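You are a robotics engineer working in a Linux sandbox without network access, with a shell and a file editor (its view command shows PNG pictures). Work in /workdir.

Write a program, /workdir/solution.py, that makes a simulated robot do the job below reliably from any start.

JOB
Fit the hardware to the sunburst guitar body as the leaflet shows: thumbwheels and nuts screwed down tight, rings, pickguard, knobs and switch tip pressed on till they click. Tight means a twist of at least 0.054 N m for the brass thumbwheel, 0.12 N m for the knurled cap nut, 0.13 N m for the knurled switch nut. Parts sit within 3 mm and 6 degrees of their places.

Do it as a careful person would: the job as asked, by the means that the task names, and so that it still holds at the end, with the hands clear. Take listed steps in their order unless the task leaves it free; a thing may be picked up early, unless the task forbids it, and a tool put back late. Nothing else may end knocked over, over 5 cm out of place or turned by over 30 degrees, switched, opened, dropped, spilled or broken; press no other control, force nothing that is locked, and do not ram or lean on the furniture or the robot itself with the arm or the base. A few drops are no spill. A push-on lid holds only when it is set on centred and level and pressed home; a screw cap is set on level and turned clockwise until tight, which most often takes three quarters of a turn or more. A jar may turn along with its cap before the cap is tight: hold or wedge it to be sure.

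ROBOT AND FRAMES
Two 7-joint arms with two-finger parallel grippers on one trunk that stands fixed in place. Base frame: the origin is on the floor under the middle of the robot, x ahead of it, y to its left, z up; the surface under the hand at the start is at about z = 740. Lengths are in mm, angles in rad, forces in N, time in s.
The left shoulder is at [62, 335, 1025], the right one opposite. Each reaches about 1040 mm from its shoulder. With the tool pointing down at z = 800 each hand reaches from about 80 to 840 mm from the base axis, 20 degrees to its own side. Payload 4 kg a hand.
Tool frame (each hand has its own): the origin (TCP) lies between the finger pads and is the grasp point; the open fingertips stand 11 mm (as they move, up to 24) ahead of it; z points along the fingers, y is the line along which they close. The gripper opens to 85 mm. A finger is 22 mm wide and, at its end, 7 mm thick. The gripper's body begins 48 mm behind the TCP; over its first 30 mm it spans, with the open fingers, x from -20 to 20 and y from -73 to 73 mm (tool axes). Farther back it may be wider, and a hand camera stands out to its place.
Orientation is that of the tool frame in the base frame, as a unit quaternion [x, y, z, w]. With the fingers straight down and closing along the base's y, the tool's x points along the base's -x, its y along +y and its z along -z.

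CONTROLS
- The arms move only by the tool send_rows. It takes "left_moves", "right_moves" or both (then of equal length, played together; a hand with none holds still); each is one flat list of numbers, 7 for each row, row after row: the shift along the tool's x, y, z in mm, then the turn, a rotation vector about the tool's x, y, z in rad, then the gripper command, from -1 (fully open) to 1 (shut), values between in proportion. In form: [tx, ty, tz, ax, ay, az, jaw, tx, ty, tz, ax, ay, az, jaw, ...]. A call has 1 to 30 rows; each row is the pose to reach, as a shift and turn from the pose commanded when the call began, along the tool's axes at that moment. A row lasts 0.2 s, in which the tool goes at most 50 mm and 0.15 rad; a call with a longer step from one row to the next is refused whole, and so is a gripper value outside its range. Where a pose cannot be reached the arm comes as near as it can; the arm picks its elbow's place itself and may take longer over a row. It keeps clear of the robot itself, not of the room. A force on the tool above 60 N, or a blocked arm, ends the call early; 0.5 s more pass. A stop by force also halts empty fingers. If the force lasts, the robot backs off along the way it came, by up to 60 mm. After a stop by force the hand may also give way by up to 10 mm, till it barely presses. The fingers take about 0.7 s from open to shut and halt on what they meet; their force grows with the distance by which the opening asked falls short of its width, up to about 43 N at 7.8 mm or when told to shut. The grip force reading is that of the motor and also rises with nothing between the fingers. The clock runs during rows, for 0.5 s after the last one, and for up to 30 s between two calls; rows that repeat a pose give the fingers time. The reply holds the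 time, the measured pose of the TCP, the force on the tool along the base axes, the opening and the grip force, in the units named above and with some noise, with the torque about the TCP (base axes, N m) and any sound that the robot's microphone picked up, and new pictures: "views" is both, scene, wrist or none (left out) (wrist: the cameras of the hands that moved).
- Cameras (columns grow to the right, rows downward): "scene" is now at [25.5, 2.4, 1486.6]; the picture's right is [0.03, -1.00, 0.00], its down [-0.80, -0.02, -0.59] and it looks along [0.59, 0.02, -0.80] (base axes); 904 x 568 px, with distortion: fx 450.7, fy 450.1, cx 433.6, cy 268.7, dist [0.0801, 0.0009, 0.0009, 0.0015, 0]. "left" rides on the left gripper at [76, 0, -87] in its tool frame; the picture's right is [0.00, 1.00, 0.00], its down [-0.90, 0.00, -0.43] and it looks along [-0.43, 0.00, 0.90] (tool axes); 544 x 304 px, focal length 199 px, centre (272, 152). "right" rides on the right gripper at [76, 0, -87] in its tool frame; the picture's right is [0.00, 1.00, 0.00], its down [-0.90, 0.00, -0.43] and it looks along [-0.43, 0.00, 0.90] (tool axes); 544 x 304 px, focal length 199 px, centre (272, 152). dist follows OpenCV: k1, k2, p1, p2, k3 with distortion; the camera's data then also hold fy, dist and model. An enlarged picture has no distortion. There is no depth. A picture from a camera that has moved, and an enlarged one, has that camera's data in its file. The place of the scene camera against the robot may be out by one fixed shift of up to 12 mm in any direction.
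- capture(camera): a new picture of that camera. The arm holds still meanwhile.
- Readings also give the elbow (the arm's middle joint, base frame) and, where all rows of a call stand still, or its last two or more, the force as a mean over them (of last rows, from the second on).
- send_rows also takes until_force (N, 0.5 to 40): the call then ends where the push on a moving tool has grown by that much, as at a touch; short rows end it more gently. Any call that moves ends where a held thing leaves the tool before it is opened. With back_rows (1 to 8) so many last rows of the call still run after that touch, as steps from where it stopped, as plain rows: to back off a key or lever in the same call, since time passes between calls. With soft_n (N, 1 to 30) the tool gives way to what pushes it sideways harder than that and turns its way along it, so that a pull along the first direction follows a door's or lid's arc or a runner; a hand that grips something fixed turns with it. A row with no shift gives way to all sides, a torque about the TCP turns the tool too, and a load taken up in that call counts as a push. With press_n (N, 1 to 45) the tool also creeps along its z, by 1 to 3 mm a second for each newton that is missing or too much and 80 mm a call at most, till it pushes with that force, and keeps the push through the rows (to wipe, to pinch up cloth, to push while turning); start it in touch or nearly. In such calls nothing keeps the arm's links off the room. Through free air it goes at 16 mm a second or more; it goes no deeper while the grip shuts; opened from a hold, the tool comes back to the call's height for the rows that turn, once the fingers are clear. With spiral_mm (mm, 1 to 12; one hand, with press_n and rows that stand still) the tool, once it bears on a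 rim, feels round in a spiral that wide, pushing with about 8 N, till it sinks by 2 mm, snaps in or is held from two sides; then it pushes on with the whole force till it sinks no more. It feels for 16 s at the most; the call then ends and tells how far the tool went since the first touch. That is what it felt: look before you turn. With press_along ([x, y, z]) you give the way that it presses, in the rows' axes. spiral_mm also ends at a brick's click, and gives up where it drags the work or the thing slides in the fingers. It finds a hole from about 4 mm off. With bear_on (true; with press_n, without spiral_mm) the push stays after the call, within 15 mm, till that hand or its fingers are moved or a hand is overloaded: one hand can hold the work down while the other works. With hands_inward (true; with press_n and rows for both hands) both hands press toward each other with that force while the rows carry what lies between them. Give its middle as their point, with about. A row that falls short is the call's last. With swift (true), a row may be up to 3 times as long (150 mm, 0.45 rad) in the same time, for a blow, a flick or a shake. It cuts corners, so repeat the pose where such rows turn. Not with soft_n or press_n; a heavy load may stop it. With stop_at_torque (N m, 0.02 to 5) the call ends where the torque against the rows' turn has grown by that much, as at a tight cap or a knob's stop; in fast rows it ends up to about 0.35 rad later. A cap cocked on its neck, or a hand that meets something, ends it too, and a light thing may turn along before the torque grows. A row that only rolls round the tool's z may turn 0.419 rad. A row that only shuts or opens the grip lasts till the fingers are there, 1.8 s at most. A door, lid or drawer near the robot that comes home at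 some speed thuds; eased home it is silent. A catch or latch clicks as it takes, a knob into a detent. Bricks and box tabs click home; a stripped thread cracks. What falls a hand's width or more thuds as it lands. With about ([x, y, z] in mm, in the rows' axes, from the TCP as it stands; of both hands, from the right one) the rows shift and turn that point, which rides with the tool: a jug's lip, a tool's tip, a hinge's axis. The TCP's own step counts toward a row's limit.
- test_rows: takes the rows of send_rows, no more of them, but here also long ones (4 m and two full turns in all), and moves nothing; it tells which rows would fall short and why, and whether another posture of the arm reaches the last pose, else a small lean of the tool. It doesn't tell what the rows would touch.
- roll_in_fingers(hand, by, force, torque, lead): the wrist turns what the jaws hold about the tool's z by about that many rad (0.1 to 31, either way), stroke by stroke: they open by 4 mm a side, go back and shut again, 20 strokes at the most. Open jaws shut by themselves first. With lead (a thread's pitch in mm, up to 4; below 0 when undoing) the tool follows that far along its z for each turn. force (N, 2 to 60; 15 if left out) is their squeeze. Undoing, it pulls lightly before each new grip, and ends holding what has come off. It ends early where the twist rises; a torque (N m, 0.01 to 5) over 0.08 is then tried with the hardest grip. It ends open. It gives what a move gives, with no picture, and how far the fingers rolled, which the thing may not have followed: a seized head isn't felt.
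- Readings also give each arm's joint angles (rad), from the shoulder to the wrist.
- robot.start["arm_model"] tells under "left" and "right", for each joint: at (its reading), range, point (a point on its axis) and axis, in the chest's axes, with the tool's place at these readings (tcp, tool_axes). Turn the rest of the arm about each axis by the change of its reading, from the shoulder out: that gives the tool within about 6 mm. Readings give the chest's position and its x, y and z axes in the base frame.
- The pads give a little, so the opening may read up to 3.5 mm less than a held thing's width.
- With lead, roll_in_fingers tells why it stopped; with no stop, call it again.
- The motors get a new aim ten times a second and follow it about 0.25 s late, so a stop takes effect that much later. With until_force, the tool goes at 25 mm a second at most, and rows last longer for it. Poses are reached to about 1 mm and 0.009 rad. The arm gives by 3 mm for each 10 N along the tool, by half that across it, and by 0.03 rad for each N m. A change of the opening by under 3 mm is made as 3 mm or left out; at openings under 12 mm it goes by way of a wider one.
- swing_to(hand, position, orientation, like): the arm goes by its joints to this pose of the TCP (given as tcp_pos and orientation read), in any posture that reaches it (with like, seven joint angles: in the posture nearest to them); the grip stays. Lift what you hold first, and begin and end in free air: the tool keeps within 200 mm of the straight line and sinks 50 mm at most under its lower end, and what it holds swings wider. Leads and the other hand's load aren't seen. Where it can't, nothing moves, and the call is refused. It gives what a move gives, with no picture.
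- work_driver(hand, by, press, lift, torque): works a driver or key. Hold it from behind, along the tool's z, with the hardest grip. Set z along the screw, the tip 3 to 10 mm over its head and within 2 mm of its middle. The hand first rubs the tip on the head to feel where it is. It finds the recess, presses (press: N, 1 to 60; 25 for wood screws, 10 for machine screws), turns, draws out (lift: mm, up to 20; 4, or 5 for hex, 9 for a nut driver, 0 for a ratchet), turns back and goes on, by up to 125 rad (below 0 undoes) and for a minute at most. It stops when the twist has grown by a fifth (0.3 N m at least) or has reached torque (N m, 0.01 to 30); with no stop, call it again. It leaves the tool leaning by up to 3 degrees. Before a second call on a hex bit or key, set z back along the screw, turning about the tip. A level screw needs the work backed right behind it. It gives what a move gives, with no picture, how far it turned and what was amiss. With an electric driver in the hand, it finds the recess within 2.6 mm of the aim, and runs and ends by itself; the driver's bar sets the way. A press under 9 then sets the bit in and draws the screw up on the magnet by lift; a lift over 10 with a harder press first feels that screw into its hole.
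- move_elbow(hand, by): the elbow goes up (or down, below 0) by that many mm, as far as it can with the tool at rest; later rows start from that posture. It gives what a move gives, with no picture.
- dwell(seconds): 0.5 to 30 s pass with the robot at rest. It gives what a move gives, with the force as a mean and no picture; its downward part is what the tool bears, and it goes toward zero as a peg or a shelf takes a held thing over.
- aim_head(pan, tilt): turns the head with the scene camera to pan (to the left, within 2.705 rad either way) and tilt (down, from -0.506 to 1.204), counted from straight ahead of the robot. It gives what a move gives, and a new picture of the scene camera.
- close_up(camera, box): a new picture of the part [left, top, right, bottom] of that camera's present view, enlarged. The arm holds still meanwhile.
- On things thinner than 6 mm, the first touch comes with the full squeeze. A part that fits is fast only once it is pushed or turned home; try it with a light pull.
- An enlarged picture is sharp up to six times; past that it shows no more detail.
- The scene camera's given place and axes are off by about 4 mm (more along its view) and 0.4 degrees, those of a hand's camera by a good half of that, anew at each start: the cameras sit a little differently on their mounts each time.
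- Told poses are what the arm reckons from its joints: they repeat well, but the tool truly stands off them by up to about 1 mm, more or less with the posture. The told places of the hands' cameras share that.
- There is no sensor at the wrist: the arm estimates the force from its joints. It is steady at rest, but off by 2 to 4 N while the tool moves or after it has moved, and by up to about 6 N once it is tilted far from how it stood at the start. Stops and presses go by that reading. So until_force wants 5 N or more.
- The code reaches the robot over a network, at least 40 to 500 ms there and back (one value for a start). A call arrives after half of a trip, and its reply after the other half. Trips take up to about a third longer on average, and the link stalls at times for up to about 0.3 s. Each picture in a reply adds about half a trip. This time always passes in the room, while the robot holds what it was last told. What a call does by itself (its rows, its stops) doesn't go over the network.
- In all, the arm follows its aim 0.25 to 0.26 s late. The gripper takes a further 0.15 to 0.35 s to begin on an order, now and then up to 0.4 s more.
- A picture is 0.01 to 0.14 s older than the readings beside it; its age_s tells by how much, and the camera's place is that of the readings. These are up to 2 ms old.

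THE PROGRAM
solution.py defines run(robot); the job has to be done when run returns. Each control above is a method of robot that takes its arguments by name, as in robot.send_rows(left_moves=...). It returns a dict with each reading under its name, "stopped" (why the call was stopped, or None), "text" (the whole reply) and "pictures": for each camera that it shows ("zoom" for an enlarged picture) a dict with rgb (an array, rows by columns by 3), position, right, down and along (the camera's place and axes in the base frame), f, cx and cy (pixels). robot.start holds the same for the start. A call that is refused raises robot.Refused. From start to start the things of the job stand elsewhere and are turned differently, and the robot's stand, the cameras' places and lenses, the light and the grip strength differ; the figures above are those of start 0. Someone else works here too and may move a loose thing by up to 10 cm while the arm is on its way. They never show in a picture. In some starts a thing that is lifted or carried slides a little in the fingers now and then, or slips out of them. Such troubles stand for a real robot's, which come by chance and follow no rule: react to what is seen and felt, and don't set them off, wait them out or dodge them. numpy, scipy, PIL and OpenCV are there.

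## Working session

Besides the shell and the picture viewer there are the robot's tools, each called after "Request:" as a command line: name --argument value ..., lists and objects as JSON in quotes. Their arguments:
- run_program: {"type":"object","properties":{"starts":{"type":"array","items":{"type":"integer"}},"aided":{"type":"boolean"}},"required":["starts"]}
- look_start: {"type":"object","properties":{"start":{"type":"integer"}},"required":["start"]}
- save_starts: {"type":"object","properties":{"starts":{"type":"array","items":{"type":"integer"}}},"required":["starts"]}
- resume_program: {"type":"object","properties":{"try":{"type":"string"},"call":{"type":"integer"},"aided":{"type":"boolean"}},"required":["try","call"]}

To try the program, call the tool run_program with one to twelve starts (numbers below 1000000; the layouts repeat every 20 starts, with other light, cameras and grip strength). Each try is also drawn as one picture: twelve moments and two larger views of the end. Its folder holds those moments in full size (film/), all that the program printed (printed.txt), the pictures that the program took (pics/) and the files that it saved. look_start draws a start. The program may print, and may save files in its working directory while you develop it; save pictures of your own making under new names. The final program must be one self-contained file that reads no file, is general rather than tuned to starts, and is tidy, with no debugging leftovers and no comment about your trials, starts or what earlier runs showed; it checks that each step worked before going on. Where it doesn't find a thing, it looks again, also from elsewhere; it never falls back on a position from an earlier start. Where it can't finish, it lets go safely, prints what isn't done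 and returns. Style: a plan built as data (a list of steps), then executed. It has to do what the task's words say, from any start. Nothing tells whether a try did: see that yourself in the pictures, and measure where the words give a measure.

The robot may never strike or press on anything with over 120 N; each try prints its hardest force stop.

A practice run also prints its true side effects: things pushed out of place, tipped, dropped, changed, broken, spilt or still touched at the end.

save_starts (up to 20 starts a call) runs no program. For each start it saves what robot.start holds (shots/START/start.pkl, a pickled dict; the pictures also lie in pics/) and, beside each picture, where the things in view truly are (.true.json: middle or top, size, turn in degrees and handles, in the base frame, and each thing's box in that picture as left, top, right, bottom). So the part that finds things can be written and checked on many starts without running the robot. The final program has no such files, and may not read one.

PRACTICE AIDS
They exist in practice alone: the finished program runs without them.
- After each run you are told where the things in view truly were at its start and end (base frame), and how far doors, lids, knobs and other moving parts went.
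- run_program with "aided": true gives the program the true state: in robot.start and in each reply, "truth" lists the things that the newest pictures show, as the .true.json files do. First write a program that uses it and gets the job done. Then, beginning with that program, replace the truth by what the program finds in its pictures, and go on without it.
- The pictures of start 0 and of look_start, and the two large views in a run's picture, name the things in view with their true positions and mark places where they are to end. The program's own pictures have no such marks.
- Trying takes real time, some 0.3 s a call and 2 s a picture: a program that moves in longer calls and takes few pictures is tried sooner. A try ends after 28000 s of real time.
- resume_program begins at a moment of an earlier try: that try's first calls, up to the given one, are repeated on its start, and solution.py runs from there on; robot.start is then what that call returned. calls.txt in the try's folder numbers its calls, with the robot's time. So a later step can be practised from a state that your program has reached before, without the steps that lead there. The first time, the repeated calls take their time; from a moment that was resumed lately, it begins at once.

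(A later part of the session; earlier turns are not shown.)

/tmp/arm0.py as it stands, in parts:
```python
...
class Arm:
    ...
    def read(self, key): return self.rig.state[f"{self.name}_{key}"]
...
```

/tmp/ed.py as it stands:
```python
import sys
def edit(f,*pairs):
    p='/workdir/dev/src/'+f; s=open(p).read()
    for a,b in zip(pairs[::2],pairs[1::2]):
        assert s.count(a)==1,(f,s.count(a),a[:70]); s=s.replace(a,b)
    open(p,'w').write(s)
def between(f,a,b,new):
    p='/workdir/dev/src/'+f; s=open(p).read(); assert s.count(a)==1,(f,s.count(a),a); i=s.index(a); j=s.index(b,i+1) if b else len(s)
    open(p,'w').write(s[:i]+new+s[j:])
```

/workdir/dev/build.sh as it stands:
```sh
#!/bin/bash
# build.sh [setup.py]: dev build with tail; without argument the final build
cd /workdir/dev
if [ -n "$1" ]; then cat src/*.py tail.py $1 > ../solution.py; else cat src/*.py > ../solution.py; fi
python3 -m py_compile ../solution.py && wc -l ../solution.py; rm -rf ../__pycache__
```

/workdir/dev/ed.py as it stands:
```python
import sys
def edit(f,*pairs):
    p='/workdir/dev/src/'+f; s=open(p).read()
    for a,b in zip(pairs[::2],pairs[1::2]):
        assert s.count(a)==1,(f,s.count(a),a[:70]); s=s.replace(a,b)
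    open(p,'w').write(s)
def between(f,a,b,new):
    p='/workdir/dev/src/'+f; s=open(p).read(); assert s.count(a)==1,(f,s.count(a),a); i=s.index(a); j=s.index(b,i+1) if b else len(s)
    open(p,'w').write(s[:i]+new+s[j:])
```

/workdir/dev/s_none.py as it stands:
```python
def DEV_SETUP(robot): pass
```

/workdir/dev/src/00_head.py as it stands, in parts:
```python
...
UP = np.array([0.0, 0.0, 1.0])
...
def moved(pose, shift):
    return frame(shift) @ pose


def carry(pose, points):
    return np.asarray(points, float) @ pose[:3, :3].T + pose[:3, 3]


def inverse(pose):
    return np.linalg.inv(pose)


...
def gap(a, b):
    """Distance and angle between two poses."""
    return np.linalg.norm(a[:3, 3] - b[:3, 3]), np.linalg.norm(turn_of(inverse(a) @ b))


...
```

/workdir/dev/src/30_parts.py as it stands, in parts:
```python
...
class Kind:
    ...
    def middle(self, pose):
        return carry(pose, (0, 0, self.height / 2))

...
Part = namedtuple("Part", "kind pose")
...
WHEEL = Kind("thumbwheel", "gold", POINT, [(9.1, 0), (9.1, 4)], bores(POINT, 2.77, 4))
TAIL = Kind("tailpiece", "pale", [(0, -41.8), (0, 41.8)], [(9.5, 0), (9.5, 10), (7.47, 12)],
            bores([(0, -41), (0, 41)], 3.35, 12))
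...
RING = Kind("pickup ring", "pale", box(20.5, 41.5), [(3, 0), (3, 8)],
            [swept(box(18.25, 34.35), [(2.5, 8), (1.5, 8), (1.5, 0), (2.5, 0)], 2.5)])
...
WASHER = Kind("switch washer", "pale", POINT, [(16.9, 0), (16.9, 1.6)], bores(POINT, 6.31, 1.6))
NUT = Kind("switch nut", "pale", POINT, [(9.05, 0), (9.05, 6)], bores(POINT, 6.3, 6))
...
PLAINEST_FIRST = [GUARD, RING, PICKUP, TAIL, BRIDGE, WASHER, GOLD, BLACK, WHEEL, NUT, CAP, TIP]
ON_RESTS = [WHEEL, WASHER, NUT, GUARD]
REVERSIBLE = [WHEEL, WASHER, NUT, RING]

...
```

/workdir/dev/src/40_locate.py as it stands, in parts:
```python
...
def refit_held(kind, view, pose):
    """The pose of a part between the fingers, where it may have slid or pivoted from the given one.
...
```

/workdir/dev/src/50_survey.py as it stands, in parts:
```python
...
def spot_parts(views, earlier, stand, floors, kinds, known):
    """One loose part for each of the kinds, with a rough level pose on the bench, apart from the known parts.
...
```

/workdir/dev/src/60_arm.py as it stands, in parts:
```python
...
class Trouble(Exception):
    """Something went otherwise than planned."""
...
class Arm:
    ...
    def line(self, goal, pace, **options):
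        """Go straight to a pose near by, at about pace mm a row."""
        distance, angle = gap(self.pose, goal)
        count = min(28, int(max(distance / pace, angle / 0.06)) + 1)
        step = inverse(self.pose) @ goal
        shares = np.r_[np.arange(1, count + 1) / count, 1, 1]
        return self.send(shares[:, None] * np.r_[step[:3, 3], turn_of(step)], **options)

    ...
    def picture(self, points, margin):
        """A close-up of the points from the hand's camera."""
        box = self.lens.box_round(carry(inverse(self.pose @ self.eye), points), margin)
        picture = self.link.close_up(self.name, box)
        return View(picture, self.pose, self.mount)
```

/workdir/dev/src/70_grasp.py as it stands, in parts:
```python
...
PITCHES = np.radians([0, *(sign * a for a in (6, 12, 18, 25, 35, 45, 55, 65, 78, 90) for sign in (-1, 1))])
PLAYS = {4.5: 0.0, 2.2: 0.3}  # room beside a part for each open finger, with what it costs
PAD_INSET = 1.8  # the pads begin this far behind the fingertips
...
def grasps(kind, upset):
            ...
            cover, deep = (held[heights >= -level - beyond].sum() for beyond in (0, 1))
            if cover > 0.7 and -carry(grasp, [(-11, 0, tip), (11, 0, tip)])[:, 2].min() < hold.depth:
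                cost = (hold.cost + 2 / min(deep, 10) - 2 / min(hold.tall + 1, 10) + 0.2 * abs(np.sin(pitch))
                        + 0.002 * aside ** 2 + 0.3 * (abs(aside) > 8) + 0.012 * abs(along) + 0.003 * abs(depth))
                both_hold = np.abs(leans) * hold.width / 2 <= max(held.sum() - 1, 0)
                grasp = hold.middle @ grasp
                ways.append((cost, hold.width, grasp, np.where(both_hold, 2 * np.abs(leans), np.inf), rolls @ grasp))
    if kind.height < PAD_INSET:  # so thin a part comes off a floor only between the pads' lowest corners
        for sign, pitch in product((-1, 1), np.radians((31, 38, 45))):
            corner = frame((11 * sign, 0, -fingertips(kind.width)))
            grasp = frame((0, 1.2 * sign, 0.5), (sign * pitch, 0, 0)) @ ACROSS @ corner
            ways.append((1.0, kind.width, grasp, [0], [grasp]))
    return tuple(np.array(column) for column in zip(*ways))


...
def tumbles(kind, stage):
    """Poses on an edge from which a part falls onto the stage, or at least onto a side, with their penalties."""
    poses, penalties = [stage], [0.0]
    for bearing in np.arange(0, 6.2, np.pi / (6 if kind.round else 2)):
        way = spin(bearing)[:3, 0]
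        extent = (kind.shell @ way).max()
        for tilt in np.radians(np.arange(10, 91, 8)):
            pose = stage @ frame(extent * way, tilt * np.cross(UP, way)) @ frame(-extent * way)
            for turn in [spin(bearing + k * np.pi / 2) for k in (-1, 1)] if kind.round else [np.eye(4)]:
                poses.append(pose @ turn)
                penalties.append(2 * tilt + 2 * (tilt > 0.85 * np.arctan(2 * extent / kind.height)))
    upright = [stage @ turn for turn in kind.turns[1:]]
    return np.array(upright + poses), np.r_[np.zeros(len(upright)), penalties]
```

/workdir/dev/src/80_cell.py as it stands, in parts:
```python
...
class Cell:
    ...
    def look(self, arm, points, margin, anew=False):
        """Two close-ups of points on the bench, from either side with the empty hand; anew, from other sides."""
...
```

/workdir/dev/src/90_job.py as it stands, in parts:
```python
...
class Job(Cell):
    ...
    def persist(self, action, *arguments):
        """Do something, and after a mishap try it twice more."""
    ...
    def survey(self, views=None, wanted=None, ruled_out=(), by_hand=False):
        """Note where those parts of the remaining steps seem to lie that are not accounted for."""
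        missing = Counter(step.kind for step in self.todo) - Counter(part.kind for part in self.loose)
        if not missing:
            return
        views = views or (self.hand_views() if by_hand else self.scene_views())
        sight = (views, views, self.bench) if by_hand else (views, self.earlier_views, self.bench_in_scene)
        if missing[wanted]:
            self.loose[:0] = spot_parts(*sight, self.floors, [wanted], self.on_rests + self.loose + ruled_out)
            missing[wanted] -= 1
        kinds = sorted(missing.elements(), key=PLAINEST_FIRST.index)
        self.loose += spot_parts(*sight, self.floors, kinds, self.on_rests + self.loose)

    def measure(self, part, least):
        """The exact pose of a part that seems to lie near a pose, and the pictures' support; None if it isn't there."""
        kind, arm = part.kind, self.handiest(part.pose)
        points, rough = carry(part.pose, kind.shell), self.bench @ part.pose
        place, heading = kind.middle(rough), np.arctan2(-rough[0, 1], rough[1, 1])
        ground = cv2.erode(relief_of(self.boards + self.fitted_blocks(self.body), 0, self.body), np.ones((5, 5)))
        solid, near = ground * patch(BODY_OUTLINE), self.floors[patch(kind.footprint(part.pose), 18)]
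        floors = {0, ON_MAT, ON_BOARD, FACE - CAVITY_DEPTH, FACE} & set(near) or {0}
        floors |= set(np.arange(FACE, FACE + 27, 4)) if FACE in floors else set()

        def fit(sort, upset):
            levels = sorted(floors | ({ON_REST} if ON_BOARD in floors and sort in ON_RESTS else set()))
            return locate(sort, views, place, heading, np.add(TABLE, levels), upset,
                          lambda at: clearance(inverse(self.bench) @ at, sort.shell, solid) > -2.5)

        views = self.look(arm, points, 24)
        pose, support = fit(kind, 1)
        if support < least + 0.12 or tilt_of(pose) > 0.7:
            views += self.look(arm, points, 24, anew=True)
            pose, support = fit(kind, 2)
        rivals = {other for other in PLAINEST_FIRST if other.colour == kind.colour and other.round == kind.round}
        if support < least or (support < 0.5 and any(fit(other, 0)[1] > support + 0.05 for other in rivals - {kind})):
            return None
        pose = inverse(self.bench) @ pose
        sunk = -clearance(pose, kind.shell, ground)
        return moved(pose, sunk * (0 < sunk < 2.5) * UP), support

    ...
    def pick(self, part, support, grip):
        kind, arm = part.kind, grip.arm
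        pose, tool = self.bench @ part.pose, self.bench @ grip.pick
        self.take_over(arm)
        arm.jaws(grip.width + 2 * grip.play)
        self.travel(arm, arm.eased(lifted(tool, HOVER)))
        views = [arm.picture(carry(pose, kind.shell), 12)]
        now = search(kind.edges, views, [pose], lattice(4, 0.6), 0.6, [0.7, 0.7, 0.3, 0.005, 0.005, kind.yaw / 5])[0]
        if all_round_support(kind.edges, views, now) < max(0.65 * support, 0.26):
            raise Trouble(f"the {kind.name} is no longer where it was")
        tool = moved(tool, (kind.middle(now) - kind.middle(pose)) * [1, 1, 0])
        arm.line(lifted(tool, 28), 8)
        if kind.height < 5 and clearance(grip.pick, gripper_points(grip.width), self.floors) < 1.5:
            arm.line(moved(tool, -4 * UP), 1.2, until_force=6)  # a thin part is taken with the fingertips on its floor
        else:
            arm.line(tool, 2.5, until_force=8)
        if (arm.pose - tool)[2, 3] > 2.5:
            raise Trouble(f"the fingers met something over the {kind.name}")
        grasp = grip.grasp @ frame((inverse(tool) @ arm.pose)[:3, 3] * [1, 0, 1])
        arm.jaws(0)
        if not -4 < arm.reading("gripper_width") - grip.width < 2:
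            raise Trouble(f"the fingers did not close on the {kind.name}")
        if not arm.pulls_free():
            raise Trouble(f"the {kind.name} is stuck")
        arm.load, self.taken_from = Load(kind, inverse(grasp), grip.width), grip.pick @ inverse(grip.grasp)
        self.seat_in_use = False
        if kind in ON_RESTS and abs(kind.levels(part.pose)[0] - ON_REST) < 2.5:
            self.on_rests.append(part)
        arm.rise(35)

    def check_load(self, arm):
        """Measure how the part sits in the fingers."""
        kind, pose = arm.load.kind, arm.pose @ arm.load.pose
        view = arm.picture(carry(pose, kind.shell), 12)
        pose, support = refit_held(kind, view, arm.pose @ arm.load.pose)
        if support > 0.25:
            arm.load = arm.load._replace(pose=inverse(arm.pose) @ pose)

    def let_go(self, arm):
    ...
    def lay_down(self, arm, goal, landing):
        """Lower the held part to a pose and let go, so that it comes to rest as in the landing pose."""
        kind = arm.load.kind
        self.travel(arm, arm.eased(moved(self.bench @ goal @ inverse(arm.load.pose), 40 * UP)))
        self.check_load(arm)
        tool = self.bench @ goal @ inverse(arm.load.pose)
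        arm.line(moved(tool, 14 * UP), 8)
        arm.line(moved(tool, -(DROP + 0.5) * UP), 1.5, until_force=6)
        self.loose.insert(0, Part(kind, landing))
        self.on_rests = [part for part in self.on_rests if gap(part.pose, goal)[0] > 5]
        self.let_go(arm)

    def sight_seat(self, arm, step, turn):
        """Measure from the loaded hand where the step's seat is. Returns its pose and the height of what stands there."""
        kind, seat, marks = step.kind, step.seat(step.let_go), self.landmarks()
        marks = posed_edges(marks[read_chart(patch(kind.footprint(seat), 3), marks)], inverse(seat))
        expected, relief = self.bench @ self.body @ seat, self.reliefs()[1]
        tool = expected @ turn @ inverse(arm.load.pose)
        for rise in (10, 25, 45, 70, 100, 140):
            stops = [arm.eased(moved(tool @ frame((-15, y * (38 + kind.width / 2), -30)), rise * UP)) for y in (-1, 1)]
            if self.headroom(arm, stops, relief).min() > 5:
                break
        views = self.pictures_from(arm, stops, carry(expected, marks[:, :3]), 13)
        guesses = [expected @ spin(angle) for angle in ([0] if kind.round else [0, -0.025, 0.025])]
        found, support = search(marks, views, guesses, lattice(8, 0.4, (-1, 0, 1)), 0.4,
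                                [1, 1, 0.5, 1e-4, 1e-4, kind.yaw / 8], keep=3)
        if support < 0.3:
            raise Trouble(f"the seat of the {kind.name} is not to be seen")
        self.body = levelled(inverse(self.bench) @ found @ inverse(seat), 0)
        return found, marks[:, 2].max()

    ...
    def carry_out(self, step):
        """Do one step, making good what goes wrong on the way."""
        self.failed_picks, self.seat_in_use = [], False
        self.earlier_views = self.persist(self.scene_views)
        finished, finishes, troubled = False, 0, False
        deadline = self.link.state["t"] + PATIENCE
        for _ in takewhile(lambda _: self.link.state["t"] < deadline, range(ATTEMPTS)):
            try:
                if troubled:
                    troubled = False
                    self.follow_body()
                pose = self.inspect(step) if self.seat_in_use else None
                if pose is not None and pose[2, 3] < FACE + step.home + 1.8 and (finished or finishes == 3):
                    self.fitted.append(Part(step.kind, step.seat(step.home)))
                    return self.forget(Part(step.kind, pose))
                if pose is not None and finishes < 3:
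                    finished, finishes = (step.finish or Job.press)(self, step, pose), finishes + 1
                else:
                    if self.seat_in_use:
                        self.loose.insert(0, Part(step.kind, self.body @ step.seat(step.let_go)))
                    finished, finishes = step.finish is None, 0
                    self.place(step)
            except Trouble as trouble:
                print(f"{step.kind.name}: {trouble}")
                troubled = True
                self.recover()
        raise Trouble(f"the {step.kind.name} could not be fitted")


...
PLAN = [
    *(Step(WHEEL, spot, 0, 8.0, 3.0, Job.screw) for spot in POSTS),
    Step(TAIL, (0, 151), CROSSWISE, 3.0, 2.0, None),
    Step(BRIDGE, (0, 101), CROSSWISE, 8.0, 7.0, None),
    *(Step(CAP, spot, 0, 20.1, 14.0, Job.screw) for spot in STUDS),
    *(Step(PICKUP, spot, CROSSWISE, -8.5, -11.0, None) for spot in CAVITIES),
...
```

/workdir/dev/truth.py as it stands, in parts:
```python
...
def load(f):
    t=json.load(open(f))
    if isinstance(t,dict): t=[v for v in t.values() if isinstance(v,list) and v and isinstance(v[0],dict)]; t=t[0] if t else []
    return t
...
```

```bash
cd /workdir/dev; cat > e1.py <<'EOF'
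from ed import *
edit('70_grasp.py',
"""        for sign, pitch in product((-1, 1), np.radians((31, 38, 45))):
""","""        for sign, (pitch, cost) in product((-1, 1), CORNER_PITCHES.items()):
""",
"ways.append((1.0, kind.width, grasp, [0], [grasp]))","ways.append((cost, kind.width, grasp, [0], [grasp]))",
"PLAYS = {4.5","CORNER_PITCHES = {0.54: 1.8, 0.66: 1.35, 0.79: 1.0, 0.91: 0.9}  # with what they cost\nPLAYS = {4.5",
"""        extent = (kind.shell @ way).max()
""","""        extent = (kind.shell @ way).max()
        critical = 0.85 * np.arctan(extent / kind.waist.mean()) * (extent < kind.width)
""",
"2 * (tilt > 0.85 * np.arctan(2 * extent / kind.height)))","2 * (tilt > critical))")
edit('30_parts.py',"REVERSIBLE = [WHEEL, WASHER, NUT, RING]","REVERSIBLE = [WHEEL, TAIL, WASHER, NUT, RING]")
edit('90_job.py',
"arm.line(moved(tool, -4 * UP), 1.2, until_force=6)","arm.line(moved(tool, -8 * UP), 1.4, until_force=6)",
"""            self.loose[:0] = spot_parts(*sight, self.floors, [wanted], self.on_rests + self.loose + ruled_out)
""","""            twins = [Part(kind, self.body @ pose) for kind, pose in self.fitted if kind is wanted]
            self.loose[:0] = spot_parts(*sight, self.floors, [wanted], self.on_rests + self.loose + twins + ruled_out)
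""",
"""        self.earlier_views = self.persist(self.scene_views)
        finished""","""        if not self.fitted or self.fitted[-1].kind is not step.kind:  # a twin that has strayed is to stay a change
            self.earlier_views = self.persist(self.scene_views)
        finished""",
"""            views += self.look(arm, points, 24, anew=True)
""","""            shift = (kind.middle(pose) - place) / 2 * (support > 0.25) * [1, 1, 0]
            place, points = place + shift, points + shift @ self.bench[:3, :3]
            views += self.look(arm, points, 24, anew=True)
""",
'''        """Measure how the part sits in the fingers."""
        kind, pose = arm.load.kind, arm.pose @ arm.load.pose
        view = arm.picture(carry(pose, kind.shell), 12)
        pose, support = refit_held(kind, view, arm.pose @ arm.load.pose)
        if support > 0.25:
            arm.load = arm.load._replace(pose=inverse(arm.pose) @ pose)
''','''        """Measure how the part sits in the fingers. Returns by how much it has turned in them."""
        kind, _, _ = before = arm.load
        view = arm.picture(carry(arm.pose @ before.pose, kind.shell), 12)
        pose, support = refit_held(kind, view, arm.pose @ before.pose)
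        if support > 0.25:
            arm.load = before._replace(pose=inverse(arm.pose) @ pose)
        return gap(arm.load.pose, before.pose)[1]
''',
"""        self.check_load(arm)
        tool, shallow""","""        if self.check_load(arm) > 0.27:
            raise Trouble(f"the {step.kind.name} has turned in the fingers")
        tool, shallow""")
EOF
python3 e1.py; cat r.sh; cat t_tumble.py; ./build.sh s_none.py; ./r.sh -c "
from load import *
for k in PLAINEST_FIRST: print(k.name, k.width, k.height, k.waist)
"
```

```text
#!/bin/bash
cd /workdir/dev; export OMP_NUM_THREADS=1; PYTHONPATH=/workdir/dev:$PYTHONPATH python3 "$@"
from t_plan import *
import resource
rng=np.random.default_rng(0)
for s in map(int,sys.argv[1].split(',')):
    j,parts=job_for(s); seen=set()
    for step in PLAN:
        k=step.kind
        c=[p for p,t in parts if p.kind is k and any(p is q for q in j.loose)]
        if c: j.loose=[q for q in j.loose if q is not c[0]]
        if k not in seen:
          seen.add(k)
          for roll in (90,180):
            if (k in REVERSIBLE and roll==180) or (k in (GUARD,RING,WASHER) and roll==90) or (k is TIP and roll==180): continue
            p=spin(rng.uniform(0,6.28))@frame(turn=(0,np.radians(roll),0)); at=(70,40,FACE) if k.round else (60,30,FACE)
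            if not k.round: p=spin(rng.uniform(-.3,.3))@frame(turn=(0,np.radians(roll),0)); at=(0,-310,8) if k is GUARD else (80,60,FACE)
            p=moved(p,np.r_[(at-k.middle(p))[:2],at[2]-k.levels(p)[0]]); t0=time.time()
            try:
                g,d=j.plan_move(Part(k,p),step.seat(step.let_go))
                print(s,k.name,roll,g.arm.name[0],'c%.1f w%.0f pick lean %.0f, release lean %.0f tilt %.0f'%(g.cost,g.width,tl(g.pick),tl(g.goal@g.grasp),np.degrees(tilt_of(g.goal))),'direct' if d is None else d[:3,3].round(),'%.0fs'%(time.time()-t0),resource.getrusage(0).ru_maxrss//1000,flush=True)
            except Trouble: print(s,k.name,roll,'FAIL %.0fs'%(time.time()-t0),flush=True)
        j.fitted.append(Part(step.kind,step.seat(step.home)))
1683 ../solution.py
pickguard 45.30635684182025 3.0 [0. 3.]
pickup ring 47.0 8.0 [0. 8.]
pickup 38.0 23.7 [ 0.   22.08]
tailpiece 19.0 12.0 [ 0.  10.3]
bridge 12.8 13.2 [0.   8.82]
switch washer 33.8 1.6 [0.  1.6]
gold knob 24.9 14.46 [ 0.   12.71]
black knob 24.9 14.46 [ 0.   12.71]
thumbwheel 18.2 4.0 [0. 4.]
switch nut 18.1 6.0 [0. 6.]
cap nut 16.1 12.0 [ 0.   10.79]
switch tip 11.9 16.9 [ 6.32 14.  ]
```

```bash
cd /workdir/dev; timeout 550 ./r.sh t_tumble.py 0,14; awk 'length>120 {print FILENAME": "FNR": "length}' src/*.py
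```

```text
0 thumbwheel 90 r c2.1 w18 pick lean 25, release lean 65 tilt 0 direct 10s 252
0 tailpiece 90 l c2.4 w12 pick lean 0, release lean 40 tilt 50 [-104. -284.    8.] 16s 357
0 bridge 90 l c2.8 w13 pick lean 0, release lean 48 tilt 42 [-106. -278.    8.] 18s 370
0 bridge 180 r c6.5 w13 pick lean 60, release lean 54 tilt 66 [-106. -278.    8.] 16s 370
0 cap nut 90 r c1.8 w16 pick lean 45, release lean 45 tilt 0 direct 4s 370
0 cap nut 180 l c7.2 w16 pick lean 60, release lean 38 tilt 82 [-117. -171.    3.] 4s 370
0 pickup 90 l c2.3 w24 pick lean 0, release lean 48 tilt 42 [ -94. -267.    8.] 4s 370
0 pickup 180 r c6.5 w38 pick lean 60, release lean 46 tilt 74 [ -94. -267.    8.] 7s 370
0 pickguard 180 r c8.8 w45 pick lean 0, release lean 90 tilt 90 [ -90. -306.    8.] 17s 370
0 black knob 90 l c1.7 w25 pick lean 35, release lean 55 tilt 0 direct 3s 370
0 black knob 180 l c6.8 w25 pick lean 50, release lean 48 tilt 82 [-112. -177.    3.] 4s 370
0 gold knob 90 l c1.8 w25 pick lean 35, release lean 55 tilt 0 direct 4s 370
0 gold knob 180 l c6.8 w25 pick lean 60, release lean 46 tilt 74 [-112. -177.    3.] 4s 370
0 switch nut 90 r c2.0 w18 pick lean 12, release lean 78 tilt 0 direct 8s 370
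0 switch tip 90 r c2.3 w12 pick lean 0, release lean 90 tilt 0 direct 4s 370
14 thumbwheel 90 l c2.1 w18 pick lean 25, release lean 65 tilt 0 direct 10s 370
14 tailpiece 90 r c2.5 w12 pick lean 0, release lean 40 tilt 50 [-116. -284.    8.] 12s 383
14 bridge 90 r c2.8 w13 pick lean 0, release lean 48 tilt 42 [ -80. -198.    3.] 17s 389
14 bridge 180 r c6.5 w13 pick lean 60, release lean 54 tilt 66 [-118. -278.    8.] 24s 389
14 cap nut 90 l c1.8 w16 pick lean 55, release lean 35 tilt 0 direct 4s 389
14 cap nut 180 l c7.2 w16 pick lean 60, release lean 38 tilt 82 [-117. -171.    3.] 6s 389
14 pickup 90 r c2.5 w24 pick lean 0, release lean 40 tilt 50 [-105. -267.    8.] 5s 389
14 pickup 180 l c5.1 w38 pick lean 50, release lean 72 tilt 58 [ -87. -270.    8.] 13s 389
14 pickguard 180 r c8.8 w45 pick lean 0, release lean 90 tilt 90 [-102. -300.    8.] 42s 389
14 black knob 90 r c1.7 w25 pick lean 35, release lean 55 tilt 0 direct 3s 389
14 black knob 180 r c6.9 w25 pick lean 50, release lean 40 tilt 90 [-112. -177.    3.] 8s 389
14 gold knob 90 r c1.8 w25 pick lean 25, release lean 65 tilt 0 direct 3s 389
14 gold knob 180 l c6.9 w25 pick lean 60, release lean 46 tilt 74 [-112. -177.    3.] 6s 389
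14 switch nut 90 r c2.3 w18 pick lean 25, release lean 65 tilt 0 direct 9s 389
14 switch tip 90 r c2.2 w12 pick lean 25, release lean 65 tilt 0 direct 7s 389
src/90_job.py: 196: 122
```

```bash
cd /workdir/dev; cat > e2.py <<'EOF'
from ed import *
edit('00_head.py',"import re\n",'''"""Fit the hardware to the guitar body in the leaflet's order.

PLAN lists the steps as data, and Job carries them out one by one. For each step it finds the part with the scene
camera, measures it with a hand camera, picks it up, lines it up with its seat by sight, and screws or presses it home.
A step counts as done once the part is seen in its place and has resisted a twist or clicked, as its kind asks.

Lengths are in mm and angles in rad; a pose is a 4 x 4 matrix. Shapes are those of the parts and of the furniture;
where the body and the parts lie is taken from the pictures.
"""
import re
''')
edit('90_job.py','''"""Measure from the loaded hand where the step's seat is. Returns its pose and the height of what stands there."""''',
'''"""Measure the step's seat from the loaded hand. Returns its pose and the height of what stands there."""''')
EOF
python3 e2.py; ./build.sh s_none.py; awk 'length>120 {print FILENAME": "FNR": "length}' src/*.py; cat src/*.py > /tmp/final.py; python3 -m pyflakes /tmp/final.py 2>&1 | head; python3 - <<'EOF'
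import ast,re,collections
s=open('/tmp/final.py').read(); t=ast.parse(s)
names=collections.Counter(re.findall(r'[A-Za-z_]\w*',s))
for n in ast.walk(t):
    if isinstance(n,(ast.FunctionDef,ast.ClassDef)) and names[n.name]<2: print('unused',n.name)
for n in t.body:
    if isinstance(n,ast.Assign):
        for x in ast.walk(n.targets[0]):
            if isinstance(x,ast.Name) and names[x.id]<2: print('unused',x.id)
    if isinstance(n,(ast.Import,ast.ImportFrom)):
        for a in n.names:
            if names[a.asname or a.name]<2: print('unused import',a.name)
EOF
ls /workdir/runs; df -h /workdir | tail -1; du -sh /workdir/runs
```

```text
1692 ../solution.py
python3.13: No module named pyflakes
002_start0
003_start0
004_start0
005_start0
006_start0
007_start0
008_start0
009_start0
010_start0
011_start0
012_start0
013_start1
013_start16
013_start3
013_start4
014_start0
014_start12
014_start3
014_start9
015_start12
016_start0
016_start10
016_start14
016_start16
016_start17
016_start4
016_start7
016_start9
017_start4
018_start15
018_start4
018_start9
019_start1
019_start11
019_start13
019_start15
019_start17
019_start18
019_start19
019_start2
019_start3
019_start5
019_start6
019_start8
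020_start12
020_start3
021_start3
022_start0
022_start10
022_start14
022_start9
023_start11
023_start12
023_start14
023_start15
023_start16
023_start17
023_start18
023_start2
023_start4
023_start6
023_start7
023_start8
024_start0
025_start11
025_start12
025_start14
025_start16
025_start17
025_start2
025_start4
025_start6
025_start7
025_start8
/dev/vda        252G  5.1G   77G   7% /
3.6G	/workdir/runs
```

```bash
cd /workdir/runs; ls 022_start0; grep -l "no longer where" */log.txt; grep -h "follow_body" */log.txt | cut -c1-110 | sort -k5 | awk '{print}' | grep -v "shift \[ *-\?0\.[0-9]* *-\?0\.[0-9]* " | head -20; cat 022_start0/printed.txt | head -20
```

```text
calls.txt
film
film.png
fits.pkl
log.txt
pics
printed.txt
solution.py
state00.pkl
state01.pkl
state02.pkl
state03.pkl
state04.pkl
state05.pkl
state06.pkl
state07.pkl
state08.pkl
state09.pkl
state10.pkl
state11.pkl
state12.pkl
state13.pkl
state14.pkl
state15.pkl
state16.pkl
014_start12/log.txt
016_start14/log.txt
019_start17/log.txt
019_start19/log.txt
019_start3/log.txt
022_start14/log.txt
022_start9/log.txt
023_start6/log.txt
023_start8/log.txt
025_start17/log.txt
025_start7/log.txt
[189 445s]    follow_body shift [-0.58 -1.36 -0.11] turn [-0.  -0.   0.1] sup 0.76
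[135 293s]    follow_body shift [-1.45 -0.86  0.23] turn [-0.   0.   0.5] sup 0.70
[131 260s]    follow_body shift [1.06 0.02 0.05] turn [0. 0. 0.] sup 0.71
[106 216s]    follow_body shift [1.09 0.14 0.04] turn [ 0.  -0.   0.1] sup 0.66
[248 550s]    follow_body shift [5.   2.83 0.41] turn [0.  0.  1.8] sup 0.75
```

```bash
cd /workdir/runs; for f in 014_start12 016_start14 019_start17 019_start19 019_start3 022_start14 022_start9 023_start6 023_start8 025_start17 025_start7; do echo "== $f"; grep -B2 -A7 "no longer where" $f/log.txt | grep -E "locate|no longer|pick shift" | cut -c1-130 | head -8; done
```

```text
== 014_start12
[197 551s]    pick shift [ 3.63 -1.34 -0.07] turn [ 0.  0. -0.] sup 0.10
[197 551s] !! TROUBLE the cap nut is no longer where it was
[203 558s]    locate cap nut [ 541.5 -253.3  792.4] t85 off [  9. -13.   0.] sup 0.26 4s
[207 568s]    locate cap nut [ 533.  -242.1  790.2] t72 off [-7.  4. -1.] sup 0.26 10s
[214 600s]    locate cap nut [ 530.1 -270.5  749.3] t74 off [  4. -12.   3.] sup 0.38 3s
[218 610s]    locate cap nut [ 542.3 -254.5  791.5] t71 off [18.  5. 45.] sup 0.22 8s
== 016_start14
[220 592s]    pick shift [-1.33  3.57  0.01] turn [ 0. -0.  0.] sup 0.06
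[220 592s] !! TROUBLE the cap nut is no longer where it was
[231 614s]    locate cap nut [ 273.3 -223.2  747.2] t75 off [5. 4. 3.] sup 0.36 1s
[235 623s]    locate cap nut [ 265.1 -215.   747.5] t93 off [-1.  9.  1.] sup 0.33 5s
== 019_start17
[330 914s]    pick shift [ 0.08 -0.07 -0.01] turn [ 0. -0. -0.] sup 0.41
[330 914s] !! TROUBLE the cap nut is no longer where it was
[338 928s]    locate cap nut [ 826.1 -450.4  747.9] t0 off [-0. -0. -1.] sup 0.52 3s
[338 928s]    locate switch nut [ 826.2 -450.3  748. ] t0 off [ 0. -0. -4.] sup 0.28 0s
[338 928s]    locate switch washer [ 825.6 -451.3  755.3] t0 off [-1. -1.  1.] sup 0.12 0s
[341 937s]    pick shift [ 0.06 -0.22 -0.02] turn [ 0. -0. -0.] sup 0.50
[847 2077s]    pick shift [-0.73 -3.48 -0.05] turn [-0.  0. -0.] sup 0.24
[847 2077s] !! TROUBLE the switch washer is no longer where it was
== 019_start19
[948 2393s]    pick shift [-2.49  0.42  0.05] turn [ 0. -0.  0.] sup 0.32
[948 2393s] !! TROUBLE the switch tip is no longer where it was
[956 2408s]    locate switch tip [ 640.4 -117.4  786.9] t23 off [-0.  0.  1.] sup 0.54 12s
[959 2431s]    pick shift [-1.21 -0.31  0.29] turn [0.  0.1 0. ] sup 0.48
[970 2452s]    locate switch tip [ 638.1 -117.5  785.8] t14 off [-0. -0. -1.] sup 0.51 10s
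[973 2474s]    pick shift [-0.28  0.7   0.17] turn [-0.  0. -0.] sup 0.43
== 019_start3
[1041 2681s]    pick shift [-2.69 -2.79 -0.03] turn [ 0. -0. -0.] sup 0.28
[1041 2681s] !! TROUBLE the switch tip is no longer where it was
[1048 2694s]    locate switch tip [ 535.3 -118.2  787. ] t23 off [ 1. -1.  0.] sup 0.54 10s
[1052 2723s]    pick shift [-1.07 -1.22 -0.02] turn [ 0. -0. -0.] sup 0.39
[1062 2743s]    locate switch tip [ 535.5 -117.4  785.6] t18 off [-1.  1. -1.] sup 0.54 10s
[1065 2767s]    pick shift [ 0.19  1.95 -0.07] turn [ 0.  0. -0.] sup 0.30
[1065 2767s] !! TROUBLE the switch tip is no longer where it was
[1073 2780s]    locate switch tip [ 535.1 -118.2  787.1] t24 off [ 1. -0.  1.] sup 0.53 9s
== 022_start14
[1427 4876s]    pick shift [-3.78  1.1   0.03] turn [-0. -0. -0.] sup 0.10
[1427 4876s] !! TROUBLE the pickup is no longer where it was
[1439 4897s]    locate pickup [314.6 414.6 740.5] t0 off [-12.  -5. -11.] sup 0.00 2s
[1443 4906s]    locate pickup [314.6 414.6 740.2] t0 off [-12.  -5. -12.] sup 0.00 15s
[1450 4935s]    locate pickup [285.5 278.2 739.5] t0 off [ 0.  0. -0.] sup 0.00 2s
[1454 4944s]    locate pickup [288.5 288.3 761.8] t61 off [ 4. -0. 16.] sup 0.30 17s
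== 022_start9
[186 516s]    pick shift [-2.4   0.58  0.  ] turn [-0.  0.  0.] sup 0.03
[186 516s] !! TROUBLE the bridge is no longer where it was
[198 536s]    locate bridge [ 653.7 -360.5  748. ] t0 off [20.  4. -0.] sup 0.05 1s
[202 543s]    locate bridge [ 653.8 -362.   748. ] t0 off [20.  3. -0.] sup 0.03 8s
[210 565s]    locate bridge [ 573.9 -386.9  748.1] t0 off [ 2. -2.  0.] sup 0.68 1s
[213 572s]    pick shift [ 0.42 -0.22 -0.05] turn [-0.   0.  -0.1] sup 0.77
== 023_start6
[284 696s]    pick shift [ 0.   -0.27  0.11] turn [0. 0. 0.] sup 0.48
[284 696s] !! TROUBLE the cap nut is no longer where it was
[296 719s]    locate cap nut [ 495.3 -590.2  740. ] t0 off [ 1. -2.  0.] sup 0.59 2s
[299 725s]    pick shift [-0.28  0.35 -0.04] turn [-0.  0. -0.] sup 0.56
[314 752s]    locate cap nut [577.4  57.3 799.5] t3 off [0. 0. 0.] sup 0.55 3s
== 023_start8
[307 688s]    pick shift [ 0.91  0.86 -0.18] turn [-0.  0. -0.] sup 0.25
[307 688s] !! TROUBLE the switch tip is no longer where it was
[319 707s]    locate switch tip [ 557.1 -427.7  749.2] t18 off [ 0.  1. -1.] sup 0.45 1s
[323 714s]    locate switch tip [ 557.4 -434.   749.5] t27 off [ 0. -1. -1.] sup 0.39 3s
[330 728s]    locate switch tip [ 848.2 -388.3  746. ] t88 off [-4.  4. -2.] sup 0.27 1s
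[334 737s]    locate switch tip [ 847.5 -391.6  745.6] t88 off [-2.  5. -3.] sup 0.25 2s
[380 838s]    pick shift [ 1.98  1.7  -0.21] turn [-0. -0.  0.] sup 0.30
[380 838s] !! TROUBLE the switch tip is no longer where it was
== 025_start17
[152 296s]    pick shift [-3.79 -1.2   0.01] turn [-0. -0. -0.] sup 0.03
[152 296s] !! TROUBLE the gold knob is no longer where it was
[164 315s]    locate gold knob [ 569.7 -535.4  748.2] t0 off [ 2. -1.  0.] sup 0.69 6s
[167 321s]    pick shift [ 0.03 -0.42  0.12] turn [ 0.  0. -0.] sup 0.74
== 025_start7
[129 457s]    pick shift [-2.42 -3.    0.01] turn [ 0.  0. -0.] sup 0.04
[129 457s] !! TROUBLE the bridge is no longer where it was
[138 475s]    locate switch washer [ 660.  -274.5  755. ] t0 off [-0. -1. -0.] sup 0.77 4s
[141 482s]    pick shift [0.1  0.05 0.03] turn [0. 0. 0.] sup 0.74
```

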